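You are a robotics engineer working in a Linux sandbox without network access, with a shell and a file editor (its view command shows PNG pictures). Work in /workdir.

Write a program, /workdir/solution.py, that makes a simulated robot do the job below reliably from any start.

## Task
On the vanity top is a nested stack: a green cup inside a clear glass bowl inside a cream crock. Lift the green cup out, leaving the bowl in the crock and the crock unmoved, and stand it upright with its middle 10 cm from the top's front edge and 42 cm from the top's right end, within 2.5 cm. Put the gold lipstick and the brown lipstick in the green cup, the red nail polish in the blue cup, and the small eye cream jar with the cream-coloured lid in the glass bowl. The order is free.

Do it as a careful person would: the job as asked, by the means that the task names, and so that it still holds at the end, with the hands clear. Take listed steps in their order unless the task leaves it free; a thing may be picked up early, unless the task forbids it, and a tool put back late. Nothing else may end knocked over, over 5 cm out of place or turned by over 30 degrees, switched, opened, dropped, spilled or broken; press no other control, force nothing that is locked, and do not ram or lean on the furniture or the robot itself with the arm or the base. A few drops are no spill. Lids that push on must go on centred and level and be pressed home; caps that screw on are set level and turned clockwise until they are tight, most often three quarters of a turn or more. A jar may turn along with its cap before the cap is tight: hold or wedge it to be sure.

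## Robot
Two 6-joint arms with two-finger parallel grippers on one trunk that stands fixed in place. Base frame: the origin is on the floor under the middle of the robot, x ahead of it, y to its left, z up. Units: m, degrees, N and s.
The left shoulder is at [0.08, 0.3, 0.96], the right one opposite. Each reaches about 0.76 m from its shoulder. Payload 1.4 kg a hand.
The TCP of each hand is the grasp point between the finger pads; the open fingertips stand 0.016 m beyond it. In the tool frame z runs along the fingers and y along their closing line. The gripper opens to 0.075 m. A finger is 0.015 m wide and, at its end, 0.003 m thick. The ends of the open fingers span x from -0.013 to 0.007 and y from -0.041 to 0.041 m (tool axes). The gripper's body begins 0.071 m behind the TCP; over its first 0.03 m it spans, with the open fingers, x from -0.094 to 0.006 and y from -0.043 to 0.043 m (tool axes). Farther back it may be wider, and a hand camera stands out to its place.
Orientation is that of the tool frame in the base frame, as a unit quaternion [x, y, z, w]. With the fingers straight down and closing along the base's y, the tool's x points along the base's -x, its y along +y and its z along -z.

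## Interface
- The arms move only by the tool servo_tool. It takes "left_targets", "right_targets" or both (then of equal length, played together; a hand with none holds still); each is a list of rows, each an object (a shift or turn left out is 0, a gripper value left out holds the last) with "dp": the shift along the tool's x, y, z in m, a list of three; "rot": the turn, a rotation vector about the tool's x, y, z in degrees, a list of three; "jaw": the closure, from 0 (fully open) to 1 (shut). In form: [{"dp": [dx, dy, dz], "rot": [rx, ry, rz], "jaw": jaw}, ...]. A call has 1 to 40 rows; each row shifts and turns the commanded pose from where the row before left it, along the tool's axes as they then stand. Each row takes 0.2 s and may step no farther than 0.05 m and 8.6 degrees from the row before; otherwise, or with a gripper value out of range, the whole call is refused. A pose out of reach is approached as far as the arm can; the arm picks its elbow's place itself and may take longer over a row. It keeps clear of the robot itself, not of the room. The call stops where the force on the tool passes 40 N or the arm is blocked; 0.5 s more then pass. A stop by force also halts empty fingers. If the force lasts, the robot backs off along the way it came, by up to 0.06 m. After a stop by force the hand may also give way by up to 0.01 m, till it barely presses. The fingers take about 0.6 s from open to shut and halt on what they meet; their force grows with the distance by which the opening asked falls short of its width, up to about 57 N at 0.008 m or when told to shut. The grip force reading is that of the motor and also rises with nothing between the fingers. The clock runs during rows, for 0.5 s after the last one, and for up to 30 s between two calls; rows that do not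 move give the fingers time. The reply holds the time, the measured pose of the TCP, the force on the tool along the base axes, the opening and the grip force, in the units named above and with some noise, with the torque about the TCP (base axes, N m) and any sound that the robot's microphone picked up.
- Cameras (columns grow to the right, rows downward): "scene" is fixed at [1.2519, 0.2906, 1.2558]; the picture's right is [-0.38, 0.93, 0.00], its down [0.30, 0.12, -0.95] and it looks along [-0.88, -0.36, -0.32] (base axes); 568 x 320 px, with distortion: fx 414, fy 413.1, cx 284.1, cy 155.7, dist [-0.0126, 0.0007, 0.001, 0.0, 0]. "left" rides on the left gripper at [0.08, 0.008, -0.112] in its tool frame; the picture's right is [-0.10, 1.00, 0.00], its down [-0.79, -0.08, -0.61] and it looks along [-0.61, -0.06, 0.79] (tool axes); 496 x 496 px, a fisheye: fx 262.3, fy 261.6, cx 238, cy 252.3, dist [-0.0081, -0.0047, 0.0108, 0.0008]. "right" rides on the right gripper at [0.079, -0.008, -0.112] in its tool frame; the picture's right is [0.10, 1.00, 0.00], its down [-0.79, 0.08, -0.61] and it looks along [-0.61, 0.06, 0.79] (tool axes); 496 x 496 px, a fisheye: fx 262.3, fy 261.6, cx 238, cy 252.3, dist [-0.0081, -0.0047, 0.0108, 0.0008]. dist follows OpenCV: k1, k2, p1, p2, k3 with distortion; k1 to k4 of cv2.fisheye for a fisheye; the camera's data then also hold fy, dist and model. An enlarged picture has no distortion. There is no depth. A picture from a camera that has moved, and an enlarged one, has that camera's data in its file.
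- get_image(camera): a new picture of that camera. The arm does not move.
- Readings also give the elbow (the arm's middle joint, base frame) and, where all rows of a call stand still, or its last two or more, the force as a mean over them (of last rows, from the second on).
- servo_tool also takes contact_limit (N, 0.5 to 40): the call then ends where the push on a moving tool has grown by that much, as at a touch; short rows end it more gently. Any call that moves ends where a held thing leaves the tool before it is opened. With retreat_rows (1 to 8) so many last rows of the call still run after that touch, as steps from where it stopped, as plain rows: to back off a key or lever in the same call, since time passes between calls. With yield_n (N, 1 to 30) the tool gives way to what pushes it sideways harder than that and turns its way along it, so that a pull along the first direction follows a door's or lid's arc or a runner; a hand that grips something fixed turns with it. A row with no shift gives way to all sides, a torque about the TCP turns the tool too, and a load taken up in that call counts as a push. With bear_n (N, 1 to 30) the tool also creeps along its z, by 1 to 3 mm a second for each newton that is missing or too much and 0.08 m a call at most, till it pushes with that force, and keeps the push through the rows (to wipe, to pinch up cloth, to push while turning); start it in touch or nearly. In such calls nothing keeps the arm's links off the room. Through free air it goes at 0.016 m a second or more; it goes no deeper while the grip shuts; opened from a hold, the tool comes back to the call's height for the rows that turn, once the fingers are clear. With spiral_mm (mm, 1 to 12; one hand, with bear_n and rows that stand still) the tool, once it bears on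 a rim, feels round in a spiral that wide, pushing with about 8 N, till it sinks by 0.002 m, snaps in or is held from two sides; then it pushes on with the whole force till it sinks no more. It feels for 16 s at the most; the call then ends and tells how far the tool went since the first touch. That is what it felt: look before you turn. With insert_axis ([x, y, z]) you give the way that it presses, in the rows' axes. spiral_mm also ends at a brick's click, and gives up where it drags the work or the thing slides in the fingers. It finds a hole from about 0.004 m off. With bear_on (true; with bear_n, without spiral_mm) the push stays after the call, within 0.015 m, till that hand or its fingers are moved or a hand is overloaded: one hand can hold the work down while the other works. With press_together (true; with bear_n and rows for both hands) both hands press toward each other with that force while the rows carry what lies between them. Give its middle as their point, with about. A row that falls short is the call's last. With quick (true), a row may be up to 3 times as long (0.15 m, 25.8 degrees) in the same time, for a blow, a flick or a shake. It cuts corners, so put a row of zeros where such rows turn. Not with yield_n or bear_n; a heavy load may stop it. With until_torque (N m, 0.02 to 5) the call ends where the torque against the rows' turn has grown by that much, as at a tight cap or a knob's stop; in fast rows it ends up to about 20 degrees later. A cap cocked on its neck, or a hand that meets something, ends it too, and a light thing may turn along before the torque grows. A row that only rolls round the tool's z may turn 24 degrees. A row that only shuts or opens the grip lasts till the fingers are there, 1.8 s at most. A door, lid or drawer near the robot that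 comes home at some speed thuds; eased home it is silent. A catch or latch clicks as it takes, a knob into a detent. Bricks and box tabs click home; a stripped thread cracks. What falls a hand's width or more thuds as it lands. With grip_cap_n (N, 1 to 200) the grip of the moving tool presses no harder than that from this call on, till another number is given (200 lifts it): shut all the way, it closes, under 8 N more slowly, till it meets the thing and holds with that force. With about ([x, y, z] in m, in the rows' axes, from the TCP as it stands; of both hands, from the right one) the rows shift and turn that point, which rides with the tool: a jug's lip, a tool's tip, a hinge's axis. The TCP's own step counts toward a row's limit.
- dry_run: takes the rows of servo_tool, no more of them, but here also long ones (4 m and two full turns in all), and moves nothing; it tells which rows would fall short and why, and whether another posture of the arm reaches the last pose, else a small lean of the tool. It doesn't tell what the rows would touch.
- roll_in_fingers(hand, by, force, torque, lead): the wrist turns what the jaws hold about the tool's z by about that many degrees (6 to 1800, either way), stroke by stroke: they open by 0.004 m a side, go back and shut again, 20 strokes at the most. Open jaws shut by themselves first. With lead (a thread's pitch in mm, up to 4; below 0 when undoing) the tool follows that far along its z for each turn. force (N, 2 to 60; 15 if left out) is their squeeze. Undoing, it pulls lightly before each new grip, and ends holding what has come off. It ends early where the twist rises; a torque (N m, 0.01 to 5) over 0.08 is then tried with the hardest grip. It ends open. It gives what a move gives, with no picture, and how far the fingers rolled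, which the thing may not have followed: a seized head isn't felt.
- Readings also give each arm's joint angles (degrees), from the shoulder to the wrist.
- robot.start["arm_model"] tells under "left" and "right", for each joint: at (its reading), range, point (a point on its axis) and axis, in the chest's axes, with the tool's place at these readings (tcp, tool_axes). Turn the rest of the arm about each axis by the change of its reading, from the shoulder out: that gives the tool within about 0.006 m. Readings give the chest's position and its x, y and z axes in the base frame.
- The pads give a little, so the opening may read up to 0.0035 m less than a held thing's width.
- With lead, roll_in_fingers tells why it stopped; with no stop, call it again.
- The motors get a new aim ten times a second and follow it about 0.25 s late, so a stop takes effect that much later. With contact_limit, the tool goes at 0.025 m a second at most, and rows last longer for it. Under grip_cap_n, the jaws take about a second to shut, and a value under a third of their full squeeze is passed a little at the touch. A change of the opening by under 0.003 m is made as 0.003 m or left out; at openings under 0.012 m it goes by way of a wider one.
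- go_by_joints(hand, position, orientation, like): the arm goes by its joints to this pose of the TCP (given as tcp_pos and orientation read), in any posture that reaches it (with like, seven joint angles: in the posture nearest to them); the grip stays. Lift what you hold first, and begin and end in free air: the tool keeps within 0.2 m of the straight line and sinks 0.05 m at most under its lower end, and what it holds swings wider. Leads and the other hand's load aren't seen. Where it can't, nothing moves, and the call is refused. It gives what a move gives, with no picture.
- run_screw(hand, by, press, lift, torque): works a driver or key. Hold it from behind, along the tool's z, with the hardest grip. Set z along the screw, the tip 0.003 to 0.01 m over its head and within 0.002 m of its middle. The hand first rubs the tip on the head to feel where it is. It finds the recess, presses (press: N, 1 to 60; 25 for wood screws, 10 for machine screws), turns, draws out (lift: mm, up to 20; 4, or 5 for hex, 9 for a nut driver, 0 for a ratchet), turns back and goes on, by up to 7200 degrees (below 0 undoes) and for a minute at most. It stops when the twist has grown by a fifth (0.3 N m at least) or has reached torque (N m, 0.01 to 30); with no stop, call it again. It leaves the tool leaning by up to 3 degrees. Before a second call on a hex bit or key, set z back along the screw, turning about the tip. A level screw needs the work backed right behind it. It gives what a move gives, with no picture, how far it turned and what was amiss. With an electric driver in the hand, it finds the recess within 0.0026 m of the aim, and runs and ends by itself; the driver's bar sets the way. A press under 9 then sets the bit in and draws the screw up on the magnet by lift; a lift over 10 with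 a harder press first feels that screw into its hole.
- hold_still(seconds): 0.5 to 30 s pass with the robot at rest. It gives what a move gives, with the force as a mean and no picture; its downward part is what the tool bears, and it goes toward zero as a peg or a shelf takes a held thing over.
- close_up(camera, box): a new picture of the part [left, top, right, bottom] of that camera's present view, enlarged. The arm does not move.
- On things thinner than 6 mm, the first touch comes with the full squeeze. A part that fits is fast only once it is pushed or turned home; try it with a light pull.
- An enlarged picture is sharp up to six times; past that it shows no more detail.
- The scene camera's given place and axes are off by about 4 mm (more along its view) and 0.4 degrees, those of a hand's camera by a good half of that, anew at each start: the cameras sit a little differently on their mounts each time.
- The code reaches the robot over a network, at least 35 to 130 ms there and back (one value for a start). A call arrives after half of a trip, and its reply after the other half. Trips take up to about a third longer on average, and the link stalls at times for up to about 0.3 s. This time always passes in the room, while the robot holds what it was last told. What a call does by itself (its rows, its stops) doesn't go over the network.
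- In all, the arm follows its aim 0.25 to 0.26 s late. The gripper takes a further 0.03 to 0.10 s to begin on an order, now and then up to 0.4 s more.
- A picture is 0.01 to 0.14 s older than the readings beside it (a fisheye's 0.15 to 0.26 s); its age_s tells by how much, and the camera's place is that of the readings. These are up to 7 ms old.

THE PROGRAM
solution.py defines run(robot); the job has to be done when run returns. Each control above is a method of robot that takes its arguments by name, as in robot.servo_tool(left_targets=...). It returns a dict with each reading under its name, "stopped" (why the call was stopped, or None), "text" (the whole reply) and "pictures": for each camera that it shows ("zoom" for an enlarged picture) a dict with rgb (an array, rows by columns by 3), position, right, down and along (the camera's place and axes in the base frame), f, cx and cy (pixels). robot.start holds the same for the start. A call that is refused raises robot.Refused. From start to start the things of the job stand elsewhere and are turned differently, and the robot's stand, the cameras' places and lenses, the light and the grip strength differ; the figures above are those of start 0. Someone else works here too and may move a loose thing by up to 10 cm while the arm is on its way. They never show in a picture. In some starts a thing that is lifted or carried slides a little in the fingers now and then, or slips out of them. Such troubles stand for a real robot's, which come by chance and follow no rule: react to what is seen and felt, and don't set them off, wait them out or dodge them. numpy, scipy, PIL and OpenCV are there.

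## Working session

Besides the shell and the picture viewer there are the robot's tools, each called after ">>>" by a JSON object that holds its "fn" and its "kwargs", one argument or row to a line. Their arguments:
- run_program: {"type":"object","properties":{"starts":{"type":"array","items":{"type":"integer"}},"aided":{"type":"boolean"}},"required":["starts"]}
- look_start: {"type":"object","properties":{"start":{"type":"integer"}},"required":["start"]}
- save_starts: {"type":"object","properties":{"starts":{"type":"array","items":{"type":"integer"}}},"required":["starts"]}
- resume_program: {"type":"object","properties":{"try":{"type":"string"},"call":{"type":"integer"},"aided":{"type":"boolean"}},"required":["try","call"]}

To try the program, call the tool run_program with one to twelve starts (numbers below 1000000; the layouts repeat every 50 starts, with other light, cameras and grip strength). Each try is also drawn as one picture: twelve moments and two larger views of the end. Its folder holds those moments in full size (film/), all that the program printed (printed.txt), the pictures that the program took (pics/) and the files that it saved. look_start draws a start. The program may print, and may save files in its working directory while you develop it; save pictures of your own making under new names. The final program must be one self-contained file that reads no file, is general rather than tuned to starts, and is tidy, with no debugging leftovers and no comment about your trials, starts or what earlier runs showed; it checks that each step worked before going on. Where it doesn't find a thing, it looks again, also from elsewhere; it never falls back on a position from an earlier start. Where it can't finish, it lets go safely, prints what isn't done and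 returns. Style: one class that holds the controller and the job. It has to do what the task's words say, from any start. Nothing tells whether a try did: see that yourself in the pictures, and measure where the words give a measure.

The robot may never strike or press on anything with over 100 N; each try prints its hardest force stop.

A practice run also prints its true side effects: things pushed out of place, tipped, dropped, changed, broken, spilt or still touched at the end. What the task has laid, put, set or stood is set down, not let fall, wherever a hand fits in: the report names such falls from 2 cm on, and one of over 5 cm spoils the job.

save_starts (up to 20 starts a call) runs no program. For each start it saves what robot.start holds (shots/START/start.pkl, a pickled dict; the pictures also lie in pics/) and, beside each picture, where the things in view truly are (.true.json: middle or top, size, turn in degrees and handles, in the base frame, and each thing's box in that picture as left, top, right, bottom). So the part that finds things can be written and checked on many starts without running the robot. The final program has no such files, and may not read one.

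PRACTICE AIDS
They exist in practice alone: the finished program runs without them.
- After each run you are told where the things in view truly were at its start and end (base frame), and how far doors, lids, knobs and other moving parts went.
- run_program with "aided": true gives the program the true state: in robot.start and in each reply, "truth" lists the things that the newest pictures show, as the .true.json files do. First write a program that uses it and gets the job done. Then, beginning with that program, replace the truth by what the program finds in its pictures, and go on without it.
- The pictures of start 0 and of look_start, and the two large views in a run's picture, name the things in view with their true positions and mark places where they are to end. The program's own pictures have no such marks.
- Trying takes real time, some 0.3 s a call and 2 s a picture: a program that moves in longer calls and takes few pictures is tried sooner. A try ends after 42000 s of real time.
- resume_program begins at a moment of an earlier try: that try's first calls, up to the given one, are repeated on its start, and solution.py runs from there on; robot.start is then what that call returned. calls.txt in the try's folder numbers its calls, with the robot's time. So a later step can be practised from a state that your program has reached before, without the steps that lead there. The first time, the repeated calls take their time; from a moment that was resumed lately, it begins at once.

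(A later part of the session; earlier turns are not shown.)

```bash
cd /workdir/dev && wc -l *.py build.sh && cat build.sh && cat vis.py
```

```text
    37 base.py
    20 c1.py
    27 c2.py
    31 cols.py
  1207 core.py
    11 d1.py
    53 dbg.py
    25 e1.py
    27 e2.py
    31 e3.py
    21 e4.py
    20 f1.py
    12 f2.py
     8 f3.py
   460 job.py
    30 kin.py
  1260 lib.py
    16 mont.py
   220 mot.py
    18 p1.py
    22 r1.py
    15 r2.py
    16 reach.py
    18 s1.py
    28 t1.py
    16 t2.py
    16 t3.py
    27 t4.py
    24 t5.py
    31 t6.py
    17 util.py
   523 vis.py
    30 vt.py
     9 vv.py
    38 x0.py
     9 x1.py
    26 x2.py
     5 build.sh
  4404 total
#!/bin/bash
cd /workdir/dev
( cat vis.py; echo; echo; cat mot.py; echo; echo; cat job.py ) > core.py
if [ -n "$1" ]; then cat core.py dbg.py x0.py $1 > ../solution.py; else cp core.py ../solution.py; fi
cat core.py dbg.py | sed "s#open('log.txt', 'w')#open('/dev/stdout','a')#" > lib.py
from types import SimpleNamespace as Record

import cv2
import numpy as np
from scipy.spatial.transform import Rotation

UP = np.array([0.0, 0.0, 1.0])
TOP_Z = 0.86
NOSE = 0.022
# sections of a finger in the tool frame: z, x of its slanted back, thickness; its straight face is at FINGER_FACE
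FINGER = np.array([(-0.06, -0.075, 0.024), (-0.02, -0.0316, 0.0103), (-0.004, -0.0206, 0.0056), (0.0152, -0.0074, 0.0028)])
FINGER_FACE = 0.006

# hue (degrees), its tolerance and the least saturation, in log chroma against the top's white
PAINTS = {
    "green": (-126, 24, 0.22),
    "blue": (135, 22, 0.25),
    "gold": (-73, 15, 0.33),
    "brown": (-34, 16, 0.18),
    "red": (-4, 14, 0.27),
}
# convex parts of each thing, as (height, radius) profiles with their paint
CUP = [(0.0, 0.0262), (0.002, 0.0275), (0.04, 0.0319), (0.095, 0.036)]
STICK = [(0.0, 0.0098), (0.026, 0.0103), (0.073, 0.0103)]
CROCK = [(0.0, 0.058), (0.004, 0.0615), (0.068, 0.0622), (0.075, 0.0637)]
BOWL_FLOOR = 0.012
SHAPES = {
    "stack": [(CROCK, None), ([(h + BOWL_FLOOR, r) for h, r in CUP], "green")],
    "green cup": [(CUP, "green")],
    "blue cup": [(CUP, "blue")],
    "crock": [(CROCK, None)],
    "nail polish": [([(0.0, 0.0118), (0.003, 0.0128), (0.028, 0.0142), (0.035, 0.009)], "red"),
                    ([(0.036, 0.0083), (0.070, 0.0066)], None)],
    "gold lipstick": [(STICK, "gold")],
    "brown lipstick": [(STICK, "brown")],
    "jar": [([(0.0, 0.016), (0.002, 0.018), (0.024, 0.018)], None),
            ([(0.026, 0.019), (0.039, 0.019), (0.040, 0.018)], None)],
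}
VESSELS = {"green cup": Record(wall=0.003, floor=0.004), "blue cup": Record(wall=0.003, floor=0.004),
           "crock": Record(wall=0.006, floor=BOWL_FLOOR), "stack": Record(wall=0.006, floor=BOWL_FLOOR)}


def unit(v):
    return v / np.maximum(np.linalg.norm(v, axis=-1, keepdims=True), 1e-12)


def turn(rotvec):
    return cv2.Rodrigues(np.asarray(rotvec, float))[0]


def rotvec_of(rot):
    return Rotation.from_matrix(rot).as_rotvec()


def ramp(x, low, high):
    return np.clip((x - low) / (high - low), 0.0, 1.0)


def make_thing(name, foot, rot=None):
    parts = [Record(h=np.array(p)[:, 0], r=np.array(p)[:, 1], paint=paint) for p, paint in SHAPES[name]]
    return Record(name=name, parts=parts, pos=np.array(foot, float), rot=np.eye(3) if rot is None else rot,
                  height=parts[-1].h[-1], radius=max(p.r.max() for p in parts), trace=trace_solid, within=None, lost=False)


def make_view(picture, camera=None):
    if camera is None:
        axes = np.array([picture["right"], picture["down"], picture["along"]], float).T
        camera = Record(name="camera", pos=np.array(picture["position"], float), rot=Rotation.from_matrix(axes).as_matrix())
    rgb = cv2.GaussianBlur(picture["rgb"].astype(np.float32), (0, 0), 0.7)
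    view = Record(camera=camera, rgb=rgb, focal=np.array([picture["f"], picture.get("fy", picture["f"])]),
                  centre=np.array([picture["cx"], picture["cy"]]), dist=picture.get("dist"),
                  fisheye=picture.get("model") == "fisheye", clear=np.ones(rgb.shape[:2], np.uint8))
    if view.fisheye:
        lit = cv2.blur(rgb.max(axis=2), (5, 5)) > 6
        rows, cols = np.indices(lit.shape)
        radius = np.hypot(cols - view.centre[0], rows - view.centre[1])
        view.clear[(radius > 250) & (cv2.erode(lit.astype(np.uint8), np.ones((13, 13))) == 0)] = 0
    return view


def project(view, points):
    d = (points - view.camera.pos) @ view.camera.rot
    xy, z = d[..., :2], d[..., 2:]
    if view.fisheye:
        r = np.maximum(np.linalg.norm(xy, axis=-1, keepdims=True), 1e-9)
        a = np.minimum(np.arctan2(r, z), 1.5)
        k, s = view.dist, a * a
        xy = xy / r * a * (1 + s * (k[0] + s * (k[1] + s * (k[2] + s * k[3]))))
    else:
        xy = np.clip(xy / np.maximum(z, 1e-3), -2.0, 2.0)
        if view.dist is not None:
            k, s = view.dist, (xy * xy).sum(axis=-1, keepdims=True)
            tangential = np.array([k[3], k[2]])
            xy = xy * (1 + s * (k[0] + s * k[1]) + 2 * (xy @ tangential)[..., None]) + s * tangential
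    return xy * view.focal + view.centre


def sample(image, pixels):
    flat = np.asarray(pixels, np.float32).reshape(-1, 2)
    grid = np.full((-(-max(len(flat), 1) // 512) * 512, 2), -9, np.float32)
    grid[:len(flat)] = flat
    values = cv2.remap(image, grid.reshape(-1, 512, 2), None, cv2.INTER_LINEAR)
    return values.reshape(len(grid), -1)[:len(flat)].reshape(pixels.shape[:-1] + image.shape[2:])


def white_of(view, around):
    """The colour of the bare top near `around`."""
    steps = np.linspace(-0.18, 0.18, 25)
    spots = project(view, around + np.array([(x, y, 0.0) for x in steps for y in steps]))
    colours = sample(view.rgb, spots)[sample(view.clear, spots) > 0]
    if len(colours) < 30:
        colours = view.rgb[::8, ::8].reshape(-1, 3)
    light = colours.mean(axis=1)
    low, high = np.percentile(light, [60, 92])
    return np.median(colours[(light >= low) & (light <= high)], axis=0)


def balance(view, white):
    """Express the picture against the top's white, as tones for edges and as a likelihood of each paint."""
    ratio = (view.rgb + 4) / (white + 4)
    smooth = cv2.GaussianBlur(ratio, (0, 0), 0.6)
    red, blue = np.log(smooth[..., 0] / smooth[..., 1]), np.log(smooth[..., 2] / smooth[..., 1])
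    light = ratio.mean(axis=2)
    hue, saturation = np.degrees(np.arctan2(blue, red)), np.hypot(red, blue)
    view.tone = np.dstack([light, 2.5 * (ratio[..., 0] - light), 2.5 * (ratio[..., 2] - light)]).astype(np.float32)
    view.paint = {"pale": ramp(light, 0.4, 0.6) * ramp(saturation, 0.25, 0.15),
                  "dark": ramp(light, 0.55, 0.4) * ramp(saturation, 0.3, 0.2)}
    for paint, (middle, tolerance, least) in PAINTS.items():
        off = np.abs((hue - middle + 180) % 360 - 180)
        match = ramp(off, 1.2 * tolerance, 0.8 * tolerance) * ramp(saturation, 0.8 * least, 1.2 * least)
        view.paint[paint] = (match * ramp(light, 0.05, 0.09)).astype(np.float32)


def outline(thing, part, eye, spacing):
    """Points and tangents of a convex part's contour as seen from `eye`, and which belong to its near rim."""
    axis = thing.rot[:, 2]
    height = (eye - thing.pos) @ axis
    out = eye - thing.pos - height * axis + 1e-7 * thing.rot[:, 0]
    away = np.linalg.norm(out)
    e1 = out / away
    e2 = np.cross(axis, e1)
    h, r = part.h, part.r
    slope = np.diff(r) / np.diff(h)
    facing = np.arccos(np.clip((r[:-1] + slope * (height - h[:-1])) / away, -1, 1))
    facing = np.r_[np.pi * (height < h[0]), facing, np.pi * (height > h[-1])]
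    rows = []
    for k in range(len(h)):
        low, high = sorted(facing[k:k + 2])
        spans = [(low, high, 0)]
        if k == len(h) - 1 and thing.name in VESSELS:
            spans.append((0.0, low, 1))
        for low, high, rim in spans:
            n = int(round((high - low) * r[k] / spacing))
            rows += [(h[k], r[k], low + (high - low) * (i + 0.5) / n, 0, 0, rim) for i in range(n)]
        if k and 0 < facing[k] < np.pi:
            dh, dr = h[k] - h[k - 1], r[k] - r[k - 1]
            n = int(np.hypot(dh, dr) * away / np.hypot(away, height) / spacing)
            rows += [(h[k] - dh * (i + 0.5) / n, r[k] - dr * (i + 0.5) / n, facing[k], dh, dr, 0) for i in range(n)]
    rows = np.array(rows).reshape(-1, 6)
    h, r, angle, dh, dr, rim = np.vstack([rows, rows * [1, 1, -1, 1, 1, 1]]).T[:, :, None]
    radial = np.cos(angle) * e1 + np.sin(angle) * e2
    tangents = np.where(dh > 0, dh * axis + dr * radial, np.cross(axis, radial))
    return thing.pos + h * axis + r * radial, unit(tangents), rim[:, 0] > 0


def hidden_by(thing, part, eye, points, margin):
    """Which points the part hides from `eye`; what lies in a vessel is seen through its mouth."""
    local, start = (points - thing.pos) @ thing.rot, (eye - thing.pos) @ thing.rot
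    length = np.linalg.norm(local - start, axis=1)
    ray = (local - start) / length[:, None]
    middle = UP * (part.h[0] + part.h[-1]) / 2
    size = np.hypot(part.r.max(), (part.h[-1] - part.h[0]) / 2) + margin
    along = ((middle - start) @ ray.T)[:, None] + np.linspace(-size, size, 17)
    probes = start + ray[:, None] * np.clip(along, 0, length[:, None])[..., None]
    wall = np.interp(probes[..., 2], part.h, part.r) + margin
    inside = (np.hypot(probes[..., 0], probes[..., 1]) < wall) & (probes[..., 2] > part.h[0] - margin)
    hidden = (inside & (probes[..., 2] < part.h[-1] + margin)).any(axis=1)
    if thing.name in VESSELS and start[2] > part.h[-1]:
        reach = np.clip((part.h[-1] - start[2]) / np.minimum(ray[:, 2], -1e-6), 0, length)
        mouth = np.linalg.norm((start + ray * reach[:, None])[:, :2], axis=1) < part.r[-1] - 0.002 - margin
        hidden &= ~(mouth & (np.hypot(local[:, 0], local[:, 1]) < part.r[-1]))
    return hidden


def in_sight(view, points, owner, others, margin):
    seen = sample(view.clear, project(view, points)) > 0
    for other in others:
        for part in other.parts:
            if part is not owner and seen.any():
                seen[seen] = ~hidden_by(other, part, view.camera.pos, points[seen], margin)
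    return seen


def trace_solid(view, thing, others):
    """The visible contour of each part of a thing."""
    pixel = np.linalg.norm(thing.pos - view.camera.pos) / view.focal[0]
    for part in thing.parts:
        points, tangents, rim = outline(thing, part, view.camera.pos, max(3 * pixel, thing.height / 25))
        seen = in_sight(view, points, part, others, 1.5 * pixel)
        middle = thing.pos + thing.rot[:, 2] * (part.h[0] + part.h[-1]) / 2
        yield Record(points=points[seen], tangents=tangents[seen], rim=rim[seen], middle=middle, paint=part.paint)


def trace_top(view, top, others):
    """The rounded front edge and right end of the top, whose corner is the origin of its frame."""
    eye = (view.camera.pos - top.pos) @ top.rot
    for inward, along, length in ((0, 1, 0.6), (1, 0, 0.35)):
        slant = eye[inward] / eye[2]
        local = np.zeros((40, 3))
        local[:, along] = np.linspace(0.03, length, 40)
        local[:, inward] = min(NOSE * slant, NOSE - 0.003) - 0.001
        points = top.pos + local @ top.rot.T
        points = points[in_sight(view, points, None, others, 0.012) & (slant > -0.5)]
        yield Record(points=points, tangents=np.tile(top.rot[:, along], (len(points), 1)), paint="pale",
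                     rim=np.zeros(len(points), bool), middle=top.pos + top.rot @ [0.15, 0.25, 0.0])


def finger_section(z, side, opening):
    """The four corners of a finger's section at each z of the tool frame."""
    back, thickness = np.interp(z, FINGER[:, 0], FINGER[:, 1]), np.interp(z, FINGER[:, 0], FINGER[:, 2])
    corners = [(x + 0 * z, side * (opening / 2 + y + 0 * z), z) for x in (FINGER_FACE, back) for y in (0.0, thickness)]
    return np.transpose(corners, (2, 0, 1))


def trace_fingers(view, fingers, others):
    """The silhouettes of both fingertips, in the tool frame."""
    for side in (-1, 1):
        sections = finger_section(np.linspace(-0.02, FINGER[-1, 0], 14), side, fingers.opening)
        tip = np.linspace(sections[-1, 0], sections[-1, 1], 8)[2:6]
        for line in (sections[:-1, 1], sections[:-1, 2], tip):
            yield Record(points=line, tangents=unit(np.gradient(line, axis=0)), rim=np.zeros(len(line), bool),
                         paint="dark", middle=sections[4].mean(axis=0))


def edge_evidence(view, thing, others, reach):
    """For each visible contour point: how strong an edge lies at each offset along its outward normal."""
    offsets = np.arange(-reach - 4, reach + 4.01, 0.5)
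    found = []
    for contour in thing.trace(view, thing, others):
        points, rim = contour.points, contour.rim
        if not len(points):
            continue
        at = project(view, points)
        along = unit(project(view, points + 1e-4 * contour.tangents) - at)
        normal = along[:, ::-1] * [1, -1]
        normal *= np.sign(((at - project(view, contour.middle)) * normal).sum(axis=1))[:, None]
        lines = at[:, None] + offsets[:, None] * normal[:, None]
        tone = sum(sample(view.tone, lines + s * along[:, None]) for s in (-1, 0, 1)) / 3
        change = np.linalg.norm(tone[:, 7:-5] - tone[:, 5:-7], axis=2)
        change /= np.sqrt(np.maximum(tone[:, 6:-6, 0], 0.1))
        weight = (sample(view.clear, lines[:, 6:-6]) > 0) * np.where(rim, 0.4, 1.0)[:, None]
        if contour.paint:
            paint = sample(view.paint[contour.paint], lines)
            weight *= np.where(rim[:, None], paint[:, :-12], paint[:, :-12] * (1.1 - paint[:, 12:])) + 0.08
        gradient = np.stack([((project(view, points + 1e-4 * e) - at) * normal).sum(axis=1) for e in np.eye(3)], 1)
        found.append((points, gradient * 1e4, change, weight, rim))
    if not found:
        return None
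    points, gradient, change, weight, rim = (np.concatenate(column) for column in zip(*found))
    before, here, after = change[:, :-2], change[:, 1:-1], change[:, 2:]
    peak = (here >= before) & (here > after)
    where = offsets[7:-7] + 0.25 * (before - after) / np.minimum(before - 2 * here + after, -1e-9) * peak
    strength = peak * weight[:, 1:-1] * here ** 2 / (here ** 2 + 0.035 ** 2)
    return Record(points=points, gradient=gradient, where=where, strength=strength, rim=rim)


def make_belief(*entries):
    """A joint Gaussian belief about bodies: cameras and things (shift and turn) and arms (their errors)."""
    belief = Record(bodies={}, slots={}, covariance=np.zeros((0, 0)))
    for body, spread in entries:
        admit(belief, body, spread)
    return belief


def admit(belief, body, spread, source=None, jacobian=None):
    """Enter a body anew, as uncertain as `spread` on top of what it inherits from `source`."""
    if body.name not in belief.slots:
        belief.slots[body.name] = slice(len(belief.covariance), len(belief.covariance) + len(spread))
        belief.covariance = np.pad(belief.covariance, (0, len(spread)))
    belief.bodies[body.name] = body
    transition = np.eye(len(belief.covariance))
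    transition[belief.slots[body.name]] = 0.0
    if source:
        transition[belief.slots[body.name], belief.slots[source.name]] = jacobian
    belief.covariance = transition @ belief.covariance @ transition.T
    loosen(belief, body, spread)


def loosen(belief, body, spread):
    """Add uncertainty, given as deviations or as a covariance."""
    slot, spread = belief.slots[body.name], np.asarray(spread, float)
    belief.covariance = belief.covariance.copy()
    belief.covariance[slot, slot] += spread if spread.ndim == 2 else np.diag(spread ** 2)


def on_top(spread):
    """Deviations of a pose that can only slide and turn on the top."""
    return [spread, spread, 1e-4, 1e-4, 1e-4, spread / 0.05]


def shift(belief, step):
    for name, body in belief.bodies.items():
        change = step[belief.slots[name]]
        if len(change) == 6:
            body.pos, body.rot = body.pos + change[:3], turn(change[3:]) @ body.rot
        else:
            body.errors = body.errors + change


def fit(views, things, belief, reaches, others=None, first_turn=None):
    """Update the belief till the things' contours lie on the pictures' edges, sought within `reaches` pixels."""
    prior = np.linalg.inv(belief.covariance)
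    information, shifted = prior, np.zeros(len(prior))
    if first_turn is not None:
        shifted[belief.slots[views[0].camera.name]][3:] = first_turn
        shift(belief, shifted)
    for reach in reaches:
        blocks = []
        for view in views:
            for thing in things:
                edges = edge_evidence(view, thing, things if others is None else others, reach)
                if edges is None:
                    continue
                jacobian = np.zeros((len(edges.points), len(prior)))
                for body, sign in ((thing, 1), (view.camera, -1)):
                    if belief.bodies.get(body.name) is body:
                        turning = np.cross(edges.points - body.pos, edges.gradient)
                        jacobian[:, belief.slots[body.name]] = sign * np.c_[edges.gradient, turning]
                share = np.where(edges.rim, 0.3, 1.0) * min(1.0, 25 / len(jacobian))
                blocks.append((jacobian, edges.where, edges.strength, share, 0.0005 * np.linalg.norm(edges.gradient, axis=1)))
        if not blocks:
            break
        jacobian, where, strength, share, roughness = (np.concatenate(column) for column in zip(*blocks))
        step = np.zeros(len(prior))
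        for width in np.geomspace(reach / 2, max(reach / 6, 0.8), 5):
            width = np.hypot(width, roughness)
            vote = strength * np.exp(-0.5 * ((where - (jacobian @ step)[:, None]) / width[:, None]) ** 2)
            votes = vote.sum(axis=1)
            target = (vote * where).sum(axis=1) / np.maximum(votes, 1e-9)
            weighted = jacobian.T * (share * votes / (votes + 0.25) / np.maximum(width / 2, np.hypot(0.7, roughness)) ** 2)
            information = prior + weighted @ jacobian
            step = np.linalg.solve(information, weighted @ target - prior @ shifted)
        shifted += step
        shift(belief, step)
    covariance = np.linalg.inv(information)
    belief.covariance = (covariance + covariance.T) / 2


def box(x, y, z):
    return np.array([(i, j, k) for i in x for j in y for k in z], float)


def hand_solids(opening):
    span = max(opening / 2 + 0.024, 0.047)
    return [*(finger_section(FINGER[:, 0], side, opening).reshape(-1, 3) for side in (-1, 1)),
            box((-0.094, 0.006), (-span, span), (-0.062, -0.085)),
            box((-0.076, -0.012), (-0.032, 0.032), (-0.085, -0.2))]


def mask_solids(view, solids, margin):
    """Mark what convex solids, given by their corners, cover in the picture."""
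    mask = np.zeros_like(view.clear)
    for corners in solids:
        share = np.linspace(0, 1, 5)[:, None, None, None]
        points = (share * corners[:, None] + (1 - share) * corners).reshape(-1, 3)
        ahead = unit(points - view.camera.pos) @ view.camera.rot[:, 2] > 0.2
        if ahead.sum() > 2:
            cv2.fillConvexPoly(mask, cv2.convexHull(project(view, points[ahead]).round().astype(np.int32)), 1)
    view.clear[cv2.dilate(mask, np.ones((2 * margin + 1, 2 * margin + 1))) > 0] = 0


def flank_probes(part, foot, axis, eye, gap):
    """Pairs of points just inside and just outside a part's silhouette, for many poses at once."""
    sight = unit(foot + axis * part.h[-1] / 2 - eye)
    across = unit(np.cross(sight, axis) + 1e-6)
    upward = np.cross(across, sight)
    depth = np.cross(axis, across)
    depth *= np.sign((depth * upward).sum(axis=-1, keepdims=True))
    arc = np.radians([30, 70, 110, 150])
    heights = np.linspace(part.h[0], part.h[-1], 9)[1::2]
    h = np.r_[[part.h[-1]] * 4, [part.h[0]] * 4, heights, heights][:, None]
    angle = np.r_[arc, -arc, [0.0] * 4, [np.pi] * 4][:, None]
    r = np.interp(h, part.h, part.r)
    foot, axis, across, upward, depth = (v[..., None, :] for v in (foot, axis, across, upward, depth))
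    points = foot + h * axis + r * (np.cos(angle) * across + np.sin(angle) * depth)
    normals = np.cos(angle) * across + np.sin(angle) * upward
    return points - gap * normals, points + gap * normals


def aim_roughly(view, things, most):
    """The turn of a hand camera, of up to `most` radians, that makes the painted things fall on their colours."""
    camera = view.camera
    steps = np.linspace(-most, most, 2 * int(most / 0.012) + 1)
    turns = np.array([(a, b, c) for a in steps for b in steps for c in np.linspace(-most, most, 7) * 0.7])
    matrices = Rotation.from_rotvec(turns @ camera.rot.T).as_matrix()
    score = -0.2 * np.linalg.norm(turns, axis=1) / most
    for thing in things:
        part = thing.parts[0]
        if part.paint:
            probes = flank_probes(part, thing.pos, thing.rot[:, 2], camera.pos, 0.6 * part.r.max())
            paint = cv2.GaussianBlur(view.paint[part.paint] * view.clear, (0, 0), 3)
            for points, weight in zip(probes, (1.0, -0.7)):
                points = points[in_sight(view, points, part, [t for t in things if t is not thing], 0.0)]
                turned = (points - camera.pos) @ matrices + camera.pos
                score += weight * sample(paint, project(view, turned)).sum(axis=1) / 16
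    return camera.rot @ turns[score.argmax()]


def likeness(view, thing, feet, axes):
    """How well the picture shows the thing's silhouette at each of many poses."""
    eye = view.camera.pos
    gap = max(0.003, 1.5 * np.linalg.norm(feet.mean(axis=0) - eye) / view.focal[0])
    painted = [part for part in thing.parts if part.paint]
    score = 0.0
    for part in painted or thing.parts:
        inner, outer = (project(view, p) for p in flank_probes(part, feet, axes, eye, gap))
        seen = sample(view.clear, inner) * sample(view.clear, outer)
        if part.paint:
            paint = view.paint[part.paint]
            step = sample(paint, inner) - 0.8 * sample(paint, outer)
        else:
            contrast = np.linalg.norm(sample(view.tone, inner) - sample(view.tone, outer), axis=-1)
            step = np.minimum(contrast / 0.15, 1.0) * (0.3 + 0.7 * sample(view.paint["pale"], inner))
        score = score + (step * seen).mean(axis=-1) / len(painted or thing.parts)
    return score


def agreement(view, thing, others):
    """The share of the thing's contour that is in sight, and the share of that which the picture bears out."""
    edges = edge_evidence(view, thing, others + [thing], 3)
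    if edges is None or edges.rim.all():
        return 0.0, 0.0
    pixel = np.linalg.norm(thing.pos - view.camera.pos) / view.focal[0]
    whole = sum((~outline(thing, part, view.camera.pos, max(3 * pixel, thing.height / 25))[2]).sum()
                for part in thing.parts)
    slack = np.clip(0.001 * np.linalg.norm(edges.gradient, axis=1), 1.2, 3.0)[:, None]
    borne = (edges.strength * (np.abs(edges.where) < slack)).max(axis=1)[~edges.rim]
    return len(borne) / whole, float(np.minimum(borne / 0.6, 1.0).mean())


def find_corner(views, things):
    """The top's corner near the robot: two square edges with the pale top, and the things, between them."""
    middle = np.mean([thing.pos for thing in things], axis=0)
    steps = np.arange(-0.45, 0.45, 0.004)
    flat = np.stack(np.meshgrid(steps, steps, indexing="ij"), axis=-1)
    plane = np.dstack([flat + middle[:2], np.full(flat.shape[:2], TOP_Z - NOSE)])
    spots, slopes = [], []
    for view in views:
        pixels = project(view, plane)
        pale = cv2.GaussianBlur(sample(view.paint["pale"], pixels), (0, 0), 1.0)
        slope = np.stack(np.gradient(pale), axis=-1)
        seen = in_sight(view, plane.reshape(-1, 3), None, things, 0.012).reshape(pale.shape)
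        use = (cv2.erode(seen.astype(np.uint8), np.ones((5, 5))) > 0) & (np.linalg.norm(slope, axis=-1) > 0.06)
        spots.append(flat[use])
        slopes.append(slope[use])
    spots, slopes = np.concatenate(spots), np.concatenate(slopes)
    standing = np.array([thing.pos[:2] for thing in things]) - middle[:2]
    best = (0.0, None, None)
    for yaw in np.radians(np.arange(-95.0, 15.0, 0.5)):
        rot = turn(yaw * UP)
        votes, corner = 1.0, np.array([middle[0], middle[1], TOP_Z])
        for inward in rot.T[:2, :2]:
            weight = (slopes @ inward) * (unit(slopes) @ inward > 0.97)
            counts, bins = np.histogram(spots @ inward, steps, weights=weight)
            counts = np.convolve(counts, [0.7, 1, 0.7], "same") * (bins[1:] < np.sort(standing @ inward)[1])
            votes *= counts.max()
            corner[:2] += inward * (bins[counts.argmax()] + 0.002)
        if votes > best[0]:
            best = (votes, corner, rot)
    return Record(name="top", pos=best[1], rot=best[2], trace=trace_top, parts=[]) if best[0] > 20 else None


def support(views, thing, others):
    """How many whole contours of the thing the views should show, and the share of that which they bear out."""
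    seen, borne = np.transpose([agreement(view, thing, others) for view in views])
    return seen.sum(), seen @ borne / max(seen.sum(), 1e-6)


def resting_poses(thing, spots, lying):
    """Feet and axes of a thing that stands, or lies any way round, with its middle over each spot."""
    if not lying:
        return spots, np.tile(UP, (len(spots), 1))
    h, r = profile(thing)
    foot = np.interp(0.003, h, r)
    yaw = np.radians(np.arange(0, 360, 15))
    axes = unit(np.c_[np.cos(yaw), np.sin(yaw), np.full(len(yaw), (r.max() - foot) / h[r.argmax()])])
    feet = spots[:, None] - axes * [1, 1, 0] * thing.height / 2 + foot * UP
    return feet.reshape(-1, 3), np.tile(axes, (len(spots), 1))


def pointing(axis):
    """The least turn that takes the vertical onto an axis."""
    return turn(unit(np.cross(UP, axis)) * np.arccos(np.clip(axis[2], -1, 1)))


def search(views, name, spots, others, lying=False):
    """The pose, over any of the spots, at which the views best bear a thing out, and how well they do."""
    model = make_thing(name, spots[0])
    for other in others:
        if not (other.name in VESSELS and spots[0, 2] > other.pos[2] + 0.002):
            spots = spots[distance(spots + 0.02 * UP, other, solid=True) > 0.6 * model.radius]
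    feet, axes = resting_poses(model, spots, lying)
    for part in model.parts:
        if part.paint:
            middles = feet + axes * (0.3 * part.h[0] + 0.7 * part.h[-1])
            shown = sum(sample(cv2.dilate(view.paint[part.paint], np.ones((5, 5))), project(view, middles)) for view in views)
            feet, axes = feet[shown > 0.4], axes[shown > 0.4]
    best = Record(thing=None, score=0.0)
    if not len(feet):
        return best
    scores = sum(likeness(view, model, feet, axes) for view in views)
    for _ in range(10):
        k = scores.argmax()
        if scores[k] < 0.08:
            break
        thing = make_thing(name, feet[k], pointing(axes[k]))
        fit(views, [thing], make_belief((thing, on_top(0.006))), [8, 5, 3, 3], others + [thing])
        seen, borne = support(views, thing, others)
        score = borne * seen / (seen + 0.1)
        if score > best.score:
            best = Record(thing=thing, score=score)
        scores[np.linalg.norm(feet + (axes - axes[k]) * model.height / 2 - feet[k], axis=1) < 0.014] = 0.0
    return best
```

```bash
cd /workdir/dev && cat mot.py
```

```text
JOINTS = [0, 1, 3, 4, 5, 6]
FRICTION = np.radians([0.2, 0.55, 0.4, 0.5, 0.3, 0.23])
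STIFFNESS = np.array([80.0, 80.0, 80.0, 20.0, 10.0, 10.0])
STOP_MARGIN = np.radians([3, 3, 9, 3, 3, 3])
WIDE = 0.075
WORK_AREA = np.array([(0.28, -0.36, TOP_Z), (0.88, 0.36, TOP_Z)])
CLUTTER = Record(inward=0.38, z=1.15, x=0.72, low=0.1)


def frame(pos=(0.0, 0.0, 0.0), rot=np.eye(3)):
    pos, rot = np.asarray(pos, float), np.asarray(rot, float)
    pose = np.zeros(np.broadcast_shapes(pos.shape[:-1], rot.shape[:-2]) + (4, 4))
    pose[..., :3, :3], pose[..., :3, 3], pose[..., 3, 3] = rot, pos, 1.0
    return pose


def spun(axis, degrees):
    turns = Rotation.from_rotvec(np.outer(np.radians(degrees), np.eye(3)[axis]))
    return frame(rot=turns.as_matrix().reshape(np.shape(degrees) + (3, 3)))


def carried(pose, points):
    return points @ np.swapaxes(pose[..., :3, :3], -1, -2) + pose[..., None, :3, 3]


def pose_of(body):
    return frame(body.pos, body.rot)


def set_pose(body, pose):
    body.pos, body.rot = pose[:3, 3].copy(), pose[:3, :3].copy()
    return body


def difference(goal, pose):
    """The shift and the turn, in the base frame, that lead from `pose` to `goal`."""
    relative = goal[..., :3, :3] @ np.swapaxes(pose[..., :3, :3], -1, -2)
    return np.concatenate([goal[..., :3, 3] - pose[..., :3, 3], rotvec_of(relative)], axis=-1)


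def choices(*values):
    return [column.ravel() for column in np.meshgrid(*values, indexing="ij")]


def make_arm(start, name):
    model, chest = start["arm_model"][name], frame(start["chest position"], np.transpose(start["chest axes"]))
    points = carried(chest, np.array(model["point"])[JOINTS])
    axes = unit(np.array(model["axis"])[JOINTS] @ chest[:3, :3].T)
    twists = np.zeros((6, 4, 4))
    twists[:, :3, :3], twists[:, :3, 3] = np.cross(np.eye(3), axes[:, None]), np.cross(points, axes)
    tool = chest @ frame(model["tcp"], Rotation.from_matrix(np.transpose(model["tool_axes"])).as_matrix())
    low, high = np.radians(model["range"])[JOINTS].T
    lens_view = make_view(start["pictures"][name])
    lens = np.linalg.inv(tool) @ pose_of(lens_view.camera)
    set_pose(lens_view.camera, frame())
    mask_solids(lens_view, [carried(np.linalg.inv(lens), solid) for solid in hand_solids(WIDE)], 3)
    return Record(name=name, points=points, axes=axes, twists=twists, tool=tool, at=np.radians(model["at"])[JOINTS],
                  low=low + STOP_MARGIN, high=high - STOP_MARGIN, lens=lens, errors=np.zeros(9), held=None,
                  load=0.0, load_doubt=0.0, calibrated=False, lens_view=lens_view)


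def chain(arm, angles, true=True):
    """The tool's pose, its Jacobian and the joints' places at these readings: as they truly are, or as read."""
    errors = arm.errors * true
    turned = (angles + errors[:6] - arm.at)[..., None, None]
    links = np.eye(4) + np.sin(turned) * arm.twists + (1 - np.cos(turned)) * (arm.twists @ arm.twists)
    links[..., 0, :3, 3] += errors[6:]
    for k in range(1, 6):
        links[..., k, :, :] = links[..., k - 1, :, :] @ links[..., k, :, :]
    tool = links[..., 5, :, :] @ arm.tool
    joints = (links[..., :3, :3] @ arm.points[..., None])[..., 0] + links[..., :3, 3]
    axes = (links[..., :3, :3] @ arm.axes[..., None])[..., 0]
    jacobian = np.concatenate([np.cross(axes, tool[..., None, :3, 3] - joints), axes], axis=-1)
    return tool, np.swapaxes(jacobian, -1, -2), joints


def tool_of(arm):
    return chain(arm, arm.angles)[0]


def sag(arm, angles):
    """How far each joint has to lead for each newton that the hand carries."""
    return chain(arm, angles)[1][..., 2, :] / STIFFNESS


def parked(arm):
    side = np.sign(arm.points[0, 1])
    return solve(arm, (frame([0.34, 0.39 * side, 1.07]) @ spun(2, 10.0 * side) @ spun(1, 148.0))[None])[0][0]


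def solve(arm, poses):
    """Joint readings that truly bring the tool to each pose, and which of the poses they reach."""
    angles = np.tile(np.radians([0.0, 50.0, 70.0, 20.0, 90.0, 0.0]), (len(poses), 1))
    heading = poses[:, :2, 3] - arm.points[0, :2]
    angles[:, 0] = np.arctan2(heading[:, 1], heading[:, 0]) * arm.axes[0, 2]
    scale, open_ = np.array([1, 1, 1, 0.2, 0.2, 0.2]), np.arange(len(poses))
    for _ in range(14):
        if len(open_):
            tool, jacobian, _ = chain(arm, angles[open_])
            error, jacobian = difference(poses[open_], tool) * scale, jacobian * scale[:, None]
            normal = np.swapaxes(jacobian, 1, 2)
            step = np.linalg.solve(normal @ jacobian + 1e-5 * np.eye(6), normal @ error[..., None])[..., 0]
            step /= np.maximum(np.abs(step).max(axis=1, keepdims=True) / 0.5, 1.0)
            angles[open_] = np.clip(angles[open_] + step, arm.low, arm.high)
            open_ = open_[np.linalg.norm(error, axis=1) > 3e-4]
    return angles, ~np.isin(np.arange(len(poses)), open_)


def hand_spheres(arm, opening):
    """Spheres (x, y, z, radius) in the tool frame that cover the fingers, the gripper and its camera."""
    depths = FINGER[-1, 0] + (FINGER[0, 0] - FINGER[-1, 0]) * np.linspace(0, 1, 13) ** 1.5
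    fingers = [finger_section(depths, side, opening) for side in (-1, 1)]
    groups = [(np.reshape(fingers, (-1, 3)), 0.0),
              (box(np.linspace(-0.082, -0.006, 4), np.linspace(-0.036, 0.036, 5), [-0.074]), 0.013),
              (box([-0.044], [0.0], [-0.11, -0.14, -0.17, -0.2]), 0.034),
              (box(np.linspace(0.0, 0.07, 6), [arm.lens[1, 3] / 2], [-0.116]), 0.008),
              (carried(arm.lens, box([0.0], [0.0], [-0.012])), 0.019)]
    return np.vstack([np.c_[points, np.full(len(points), radius)] for points, radius in groups])


def profile(thing):
    return np.concatenate([part.h for part in thing.parts]), np.concatenate([part.r for part in thing.parts])


def skin(thing):
    """Points on a thing's side, in its own frame."""
    h, angle = choices(np.linspace(0, thing.height, 8), np.radians(np.arange(0, 360, 36)))
    r = np.interp(h, *profile(thing))
    return np.c_[r * np.cos(angle), r * np.sin(angle), h]


def distance(points, thing, solid=False):
    local = (points - thing.pos) @ thing.rot
    side = np.hypot(local[..., 0], local[..., 1]) - np.interp(local[..., 2], *profile(thing))
    if thing.name in VESSELS and not solid:
        side = np.abs(side + VESSELS[thing.name].wall / 2) - VESSELS[thing.name].wall / 2
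    end = np.maximum(-local[..., 2], local[..., 2] - thing.height)
    return np.hypot(np.maximum(side, 0), np.maximum(end, 0)) + np.minimum(np.maximum(side, end), 0)


def clearances(arm, angles, room):
    """How far the arm, and what it holds, stay from the room's things, the top and the clutter at its back."""
    tool, _, joints = chain(arm, angles)
    spheres = hand_spheres(arm, room.opening)
    forearm = joints[..., 3:4, :] + np.linspace(0, 1, 6)[:, None] * (joints[..., 2:3, :] - joints[..., 3:4, :])
    points = np.concatenate([carried(tool, spheres[:, :3]), forearm, carried(tool, room.load)], axis=-2)
    radii = np.r_[spheres[:, 3], [0.04] * 6]
    loaded = np.arange(points.shape[-2]) >= len(radii)
    free = points[..., 2] - room.floor + room.landing * loaded
    if room.top:
        inward = (points - room.top.pos) @ room.top.rot[:, 0]
        free = np.minimum(free, np.maximum(CLUTTER.inward - inward, points[..., 2] - CLUTTER.z))
    else:
        free = np.minimum(free - CLUTTER.low, np.maximum(CLUTTER.x - points[..., 0], points[..., 2] - CLUTTER.z))
    for thing in room.things:
        free = np.minimum(free, distance(points, thing) + (0.007 * loaded if thing.within else 0.0))
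    return (free[..., :len(radii)] - radii).min(axis=-1), free[..., len(radii):].min(axis=-1, initial=1.0)


def strokes(poses, shifts, leans):
    """Short straight paths from each pose, along which the fingers lean forward by `leans` degrees."""
    share = np.linspace(0, 1, 5)
    return frame(shifts[..., None, :] * share[:, None]) @ poses[:, None] @ spun(1, -np.outer(leans, share))


def rate(arm, paths, room, base):
    """The cost of each path: `base`, plus what its worst moment costs in tightness and nearness to joint stops."""
    worst = np.where(np.isfinite(base), 0.0, np.inf)
    for k, stage in enumerate([0, -1] + list(range(1, paths.shape[1] - 1))):
        order = np.argsort(base + worst)[:150 if k > 1 else None]
        worst[np.setdiff1d(np.arange(len(paths)), order)] = np.inf
        live = np.flatnonzero(np.isfinite(worst))
        angles, reached = solve(arm, paths[live, stage])
        worst[live[~reached]] = np.inf
        live, angles = live[reached], angles[reached]
        hand, load = clearances(arm, angles, room)
        strain = ((0.1 / (np.minimum(angles - arm.low, arm.high - angles) + 0.04)) ** 2).sum(axis=1)
        cost = strain + (0.012 / np.maximum(hand, 1e-4)) ** 2 + (0.012 / np.maximum(load + 0.005, 1e-4)) ** 2
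        worst[live] = np.maximum(worst[live], np.where((hand > 0.002) & (load > -0.002), cost, np.inf))
    return base + worst


def route(arm, goal, room):
    """Joint waypoints to `goal` by the two detours that keep farthest from everything, or None."""
    ends = []
    rise, back, lean = choices([0.0, 0.03, 0.07, 0.12], [0.0, 0.05, 0.12], [0.0, 14.0])
    for angles in (arm.angles, goal):
        tool = chain(arm, angles)[0]
        outward = unit((tool[:3, 3] - arm.points[0]) * [1, 1, 0])
        vias, reached = solve(arm, frame(rise[:, None] * UP - back[:, None] * outward) @ tool @ spun(1, -lean))
        ends.append(np.vstack([angles, vias[1:][reached[1:]]]))

    def effort(start, end, count):
        share = np.linspace(0, 1, count + 1)[1:, None]
        gap = np.minimum(*clearances(arm, start[..., None, :] + share * (end - start)[..., None, :], room))
        length = np.linalg.norm((end - start) * [0.6, 0.5, 0.4, 0.2, 0.2, 0.1], axis=-1)
        return length * (1 + ((0.04 / np.maximum(gap, 0.002)) ** 2 + 1e6 * (gap < -0.002)).mean(axis=-1))

    first, second = ends
    cost = effort(first[0], first, 5)[:, None] + effort(first[:, None], second, 14) + effort(second, second[0], 5)
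    i, j = np.unravel_index(cost.argmin(), cost.shape)
    return [first[i], second[j], goal] if cost[i, j] < 500 else None


def viewpoint(arm, room, focus, targets, earlier):
    """Joint readings from which the hand's camera looks steeply down on `focus`, with most of `targets` in sight."""
    heading = focus - arm.points[0]
    middle = np.radians([0, 35, 80, 0, 90, 0]) + np.arctan2(heading[1], heading[0]) * arm.axes[0, 2] * np.eye(6)[0]
    angles = middle + np.radians([30, 45, 55, 80, 45, 108]) * np.random.default_rng(len(earlier)).uniform(-1, 1, (30000, 6))
    cameras = chain(arm, angles)[0] @ arm.lens
    eyes = cameras[:, :3, 3]
    local = (np.vstack([focus, targets]) - eyes[:, None]) @ cameras[:, :3, :3]
    shown = sample(cv2.erode(arm.lens_view.clear, np.ones((41, 41)), borderValue=0), project(arm.lens_view, local)) * (local[..., 2] > 0)
    sight = eyes - focus
    score = 3 * shown[:, 0] + 3 * shown[:, 1:].mean(axis=1) + 3 * unit(sight)[:, 2] + unit(local[:, 0])[:, 2]
    score -= 5 * np.abs(np.linalg.norm(sight, axis=1) - 0.28) + 0.08 * np.linalg.norm(angles - arm.angles, axis=1)
    for view in earlier:
        score -= 1.5 * ramp(np.linalg.norm(eyes - view.camera.pos, axis=1), 0.15, 0.0)
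    best = angles[np.argsort(-score)[:600]]
    return best[np.minimum(clearances(arm, best, Record(**{**vars(room), "floor": TOP_Z + 0.09}))[0], 0.05).argmax()]
```

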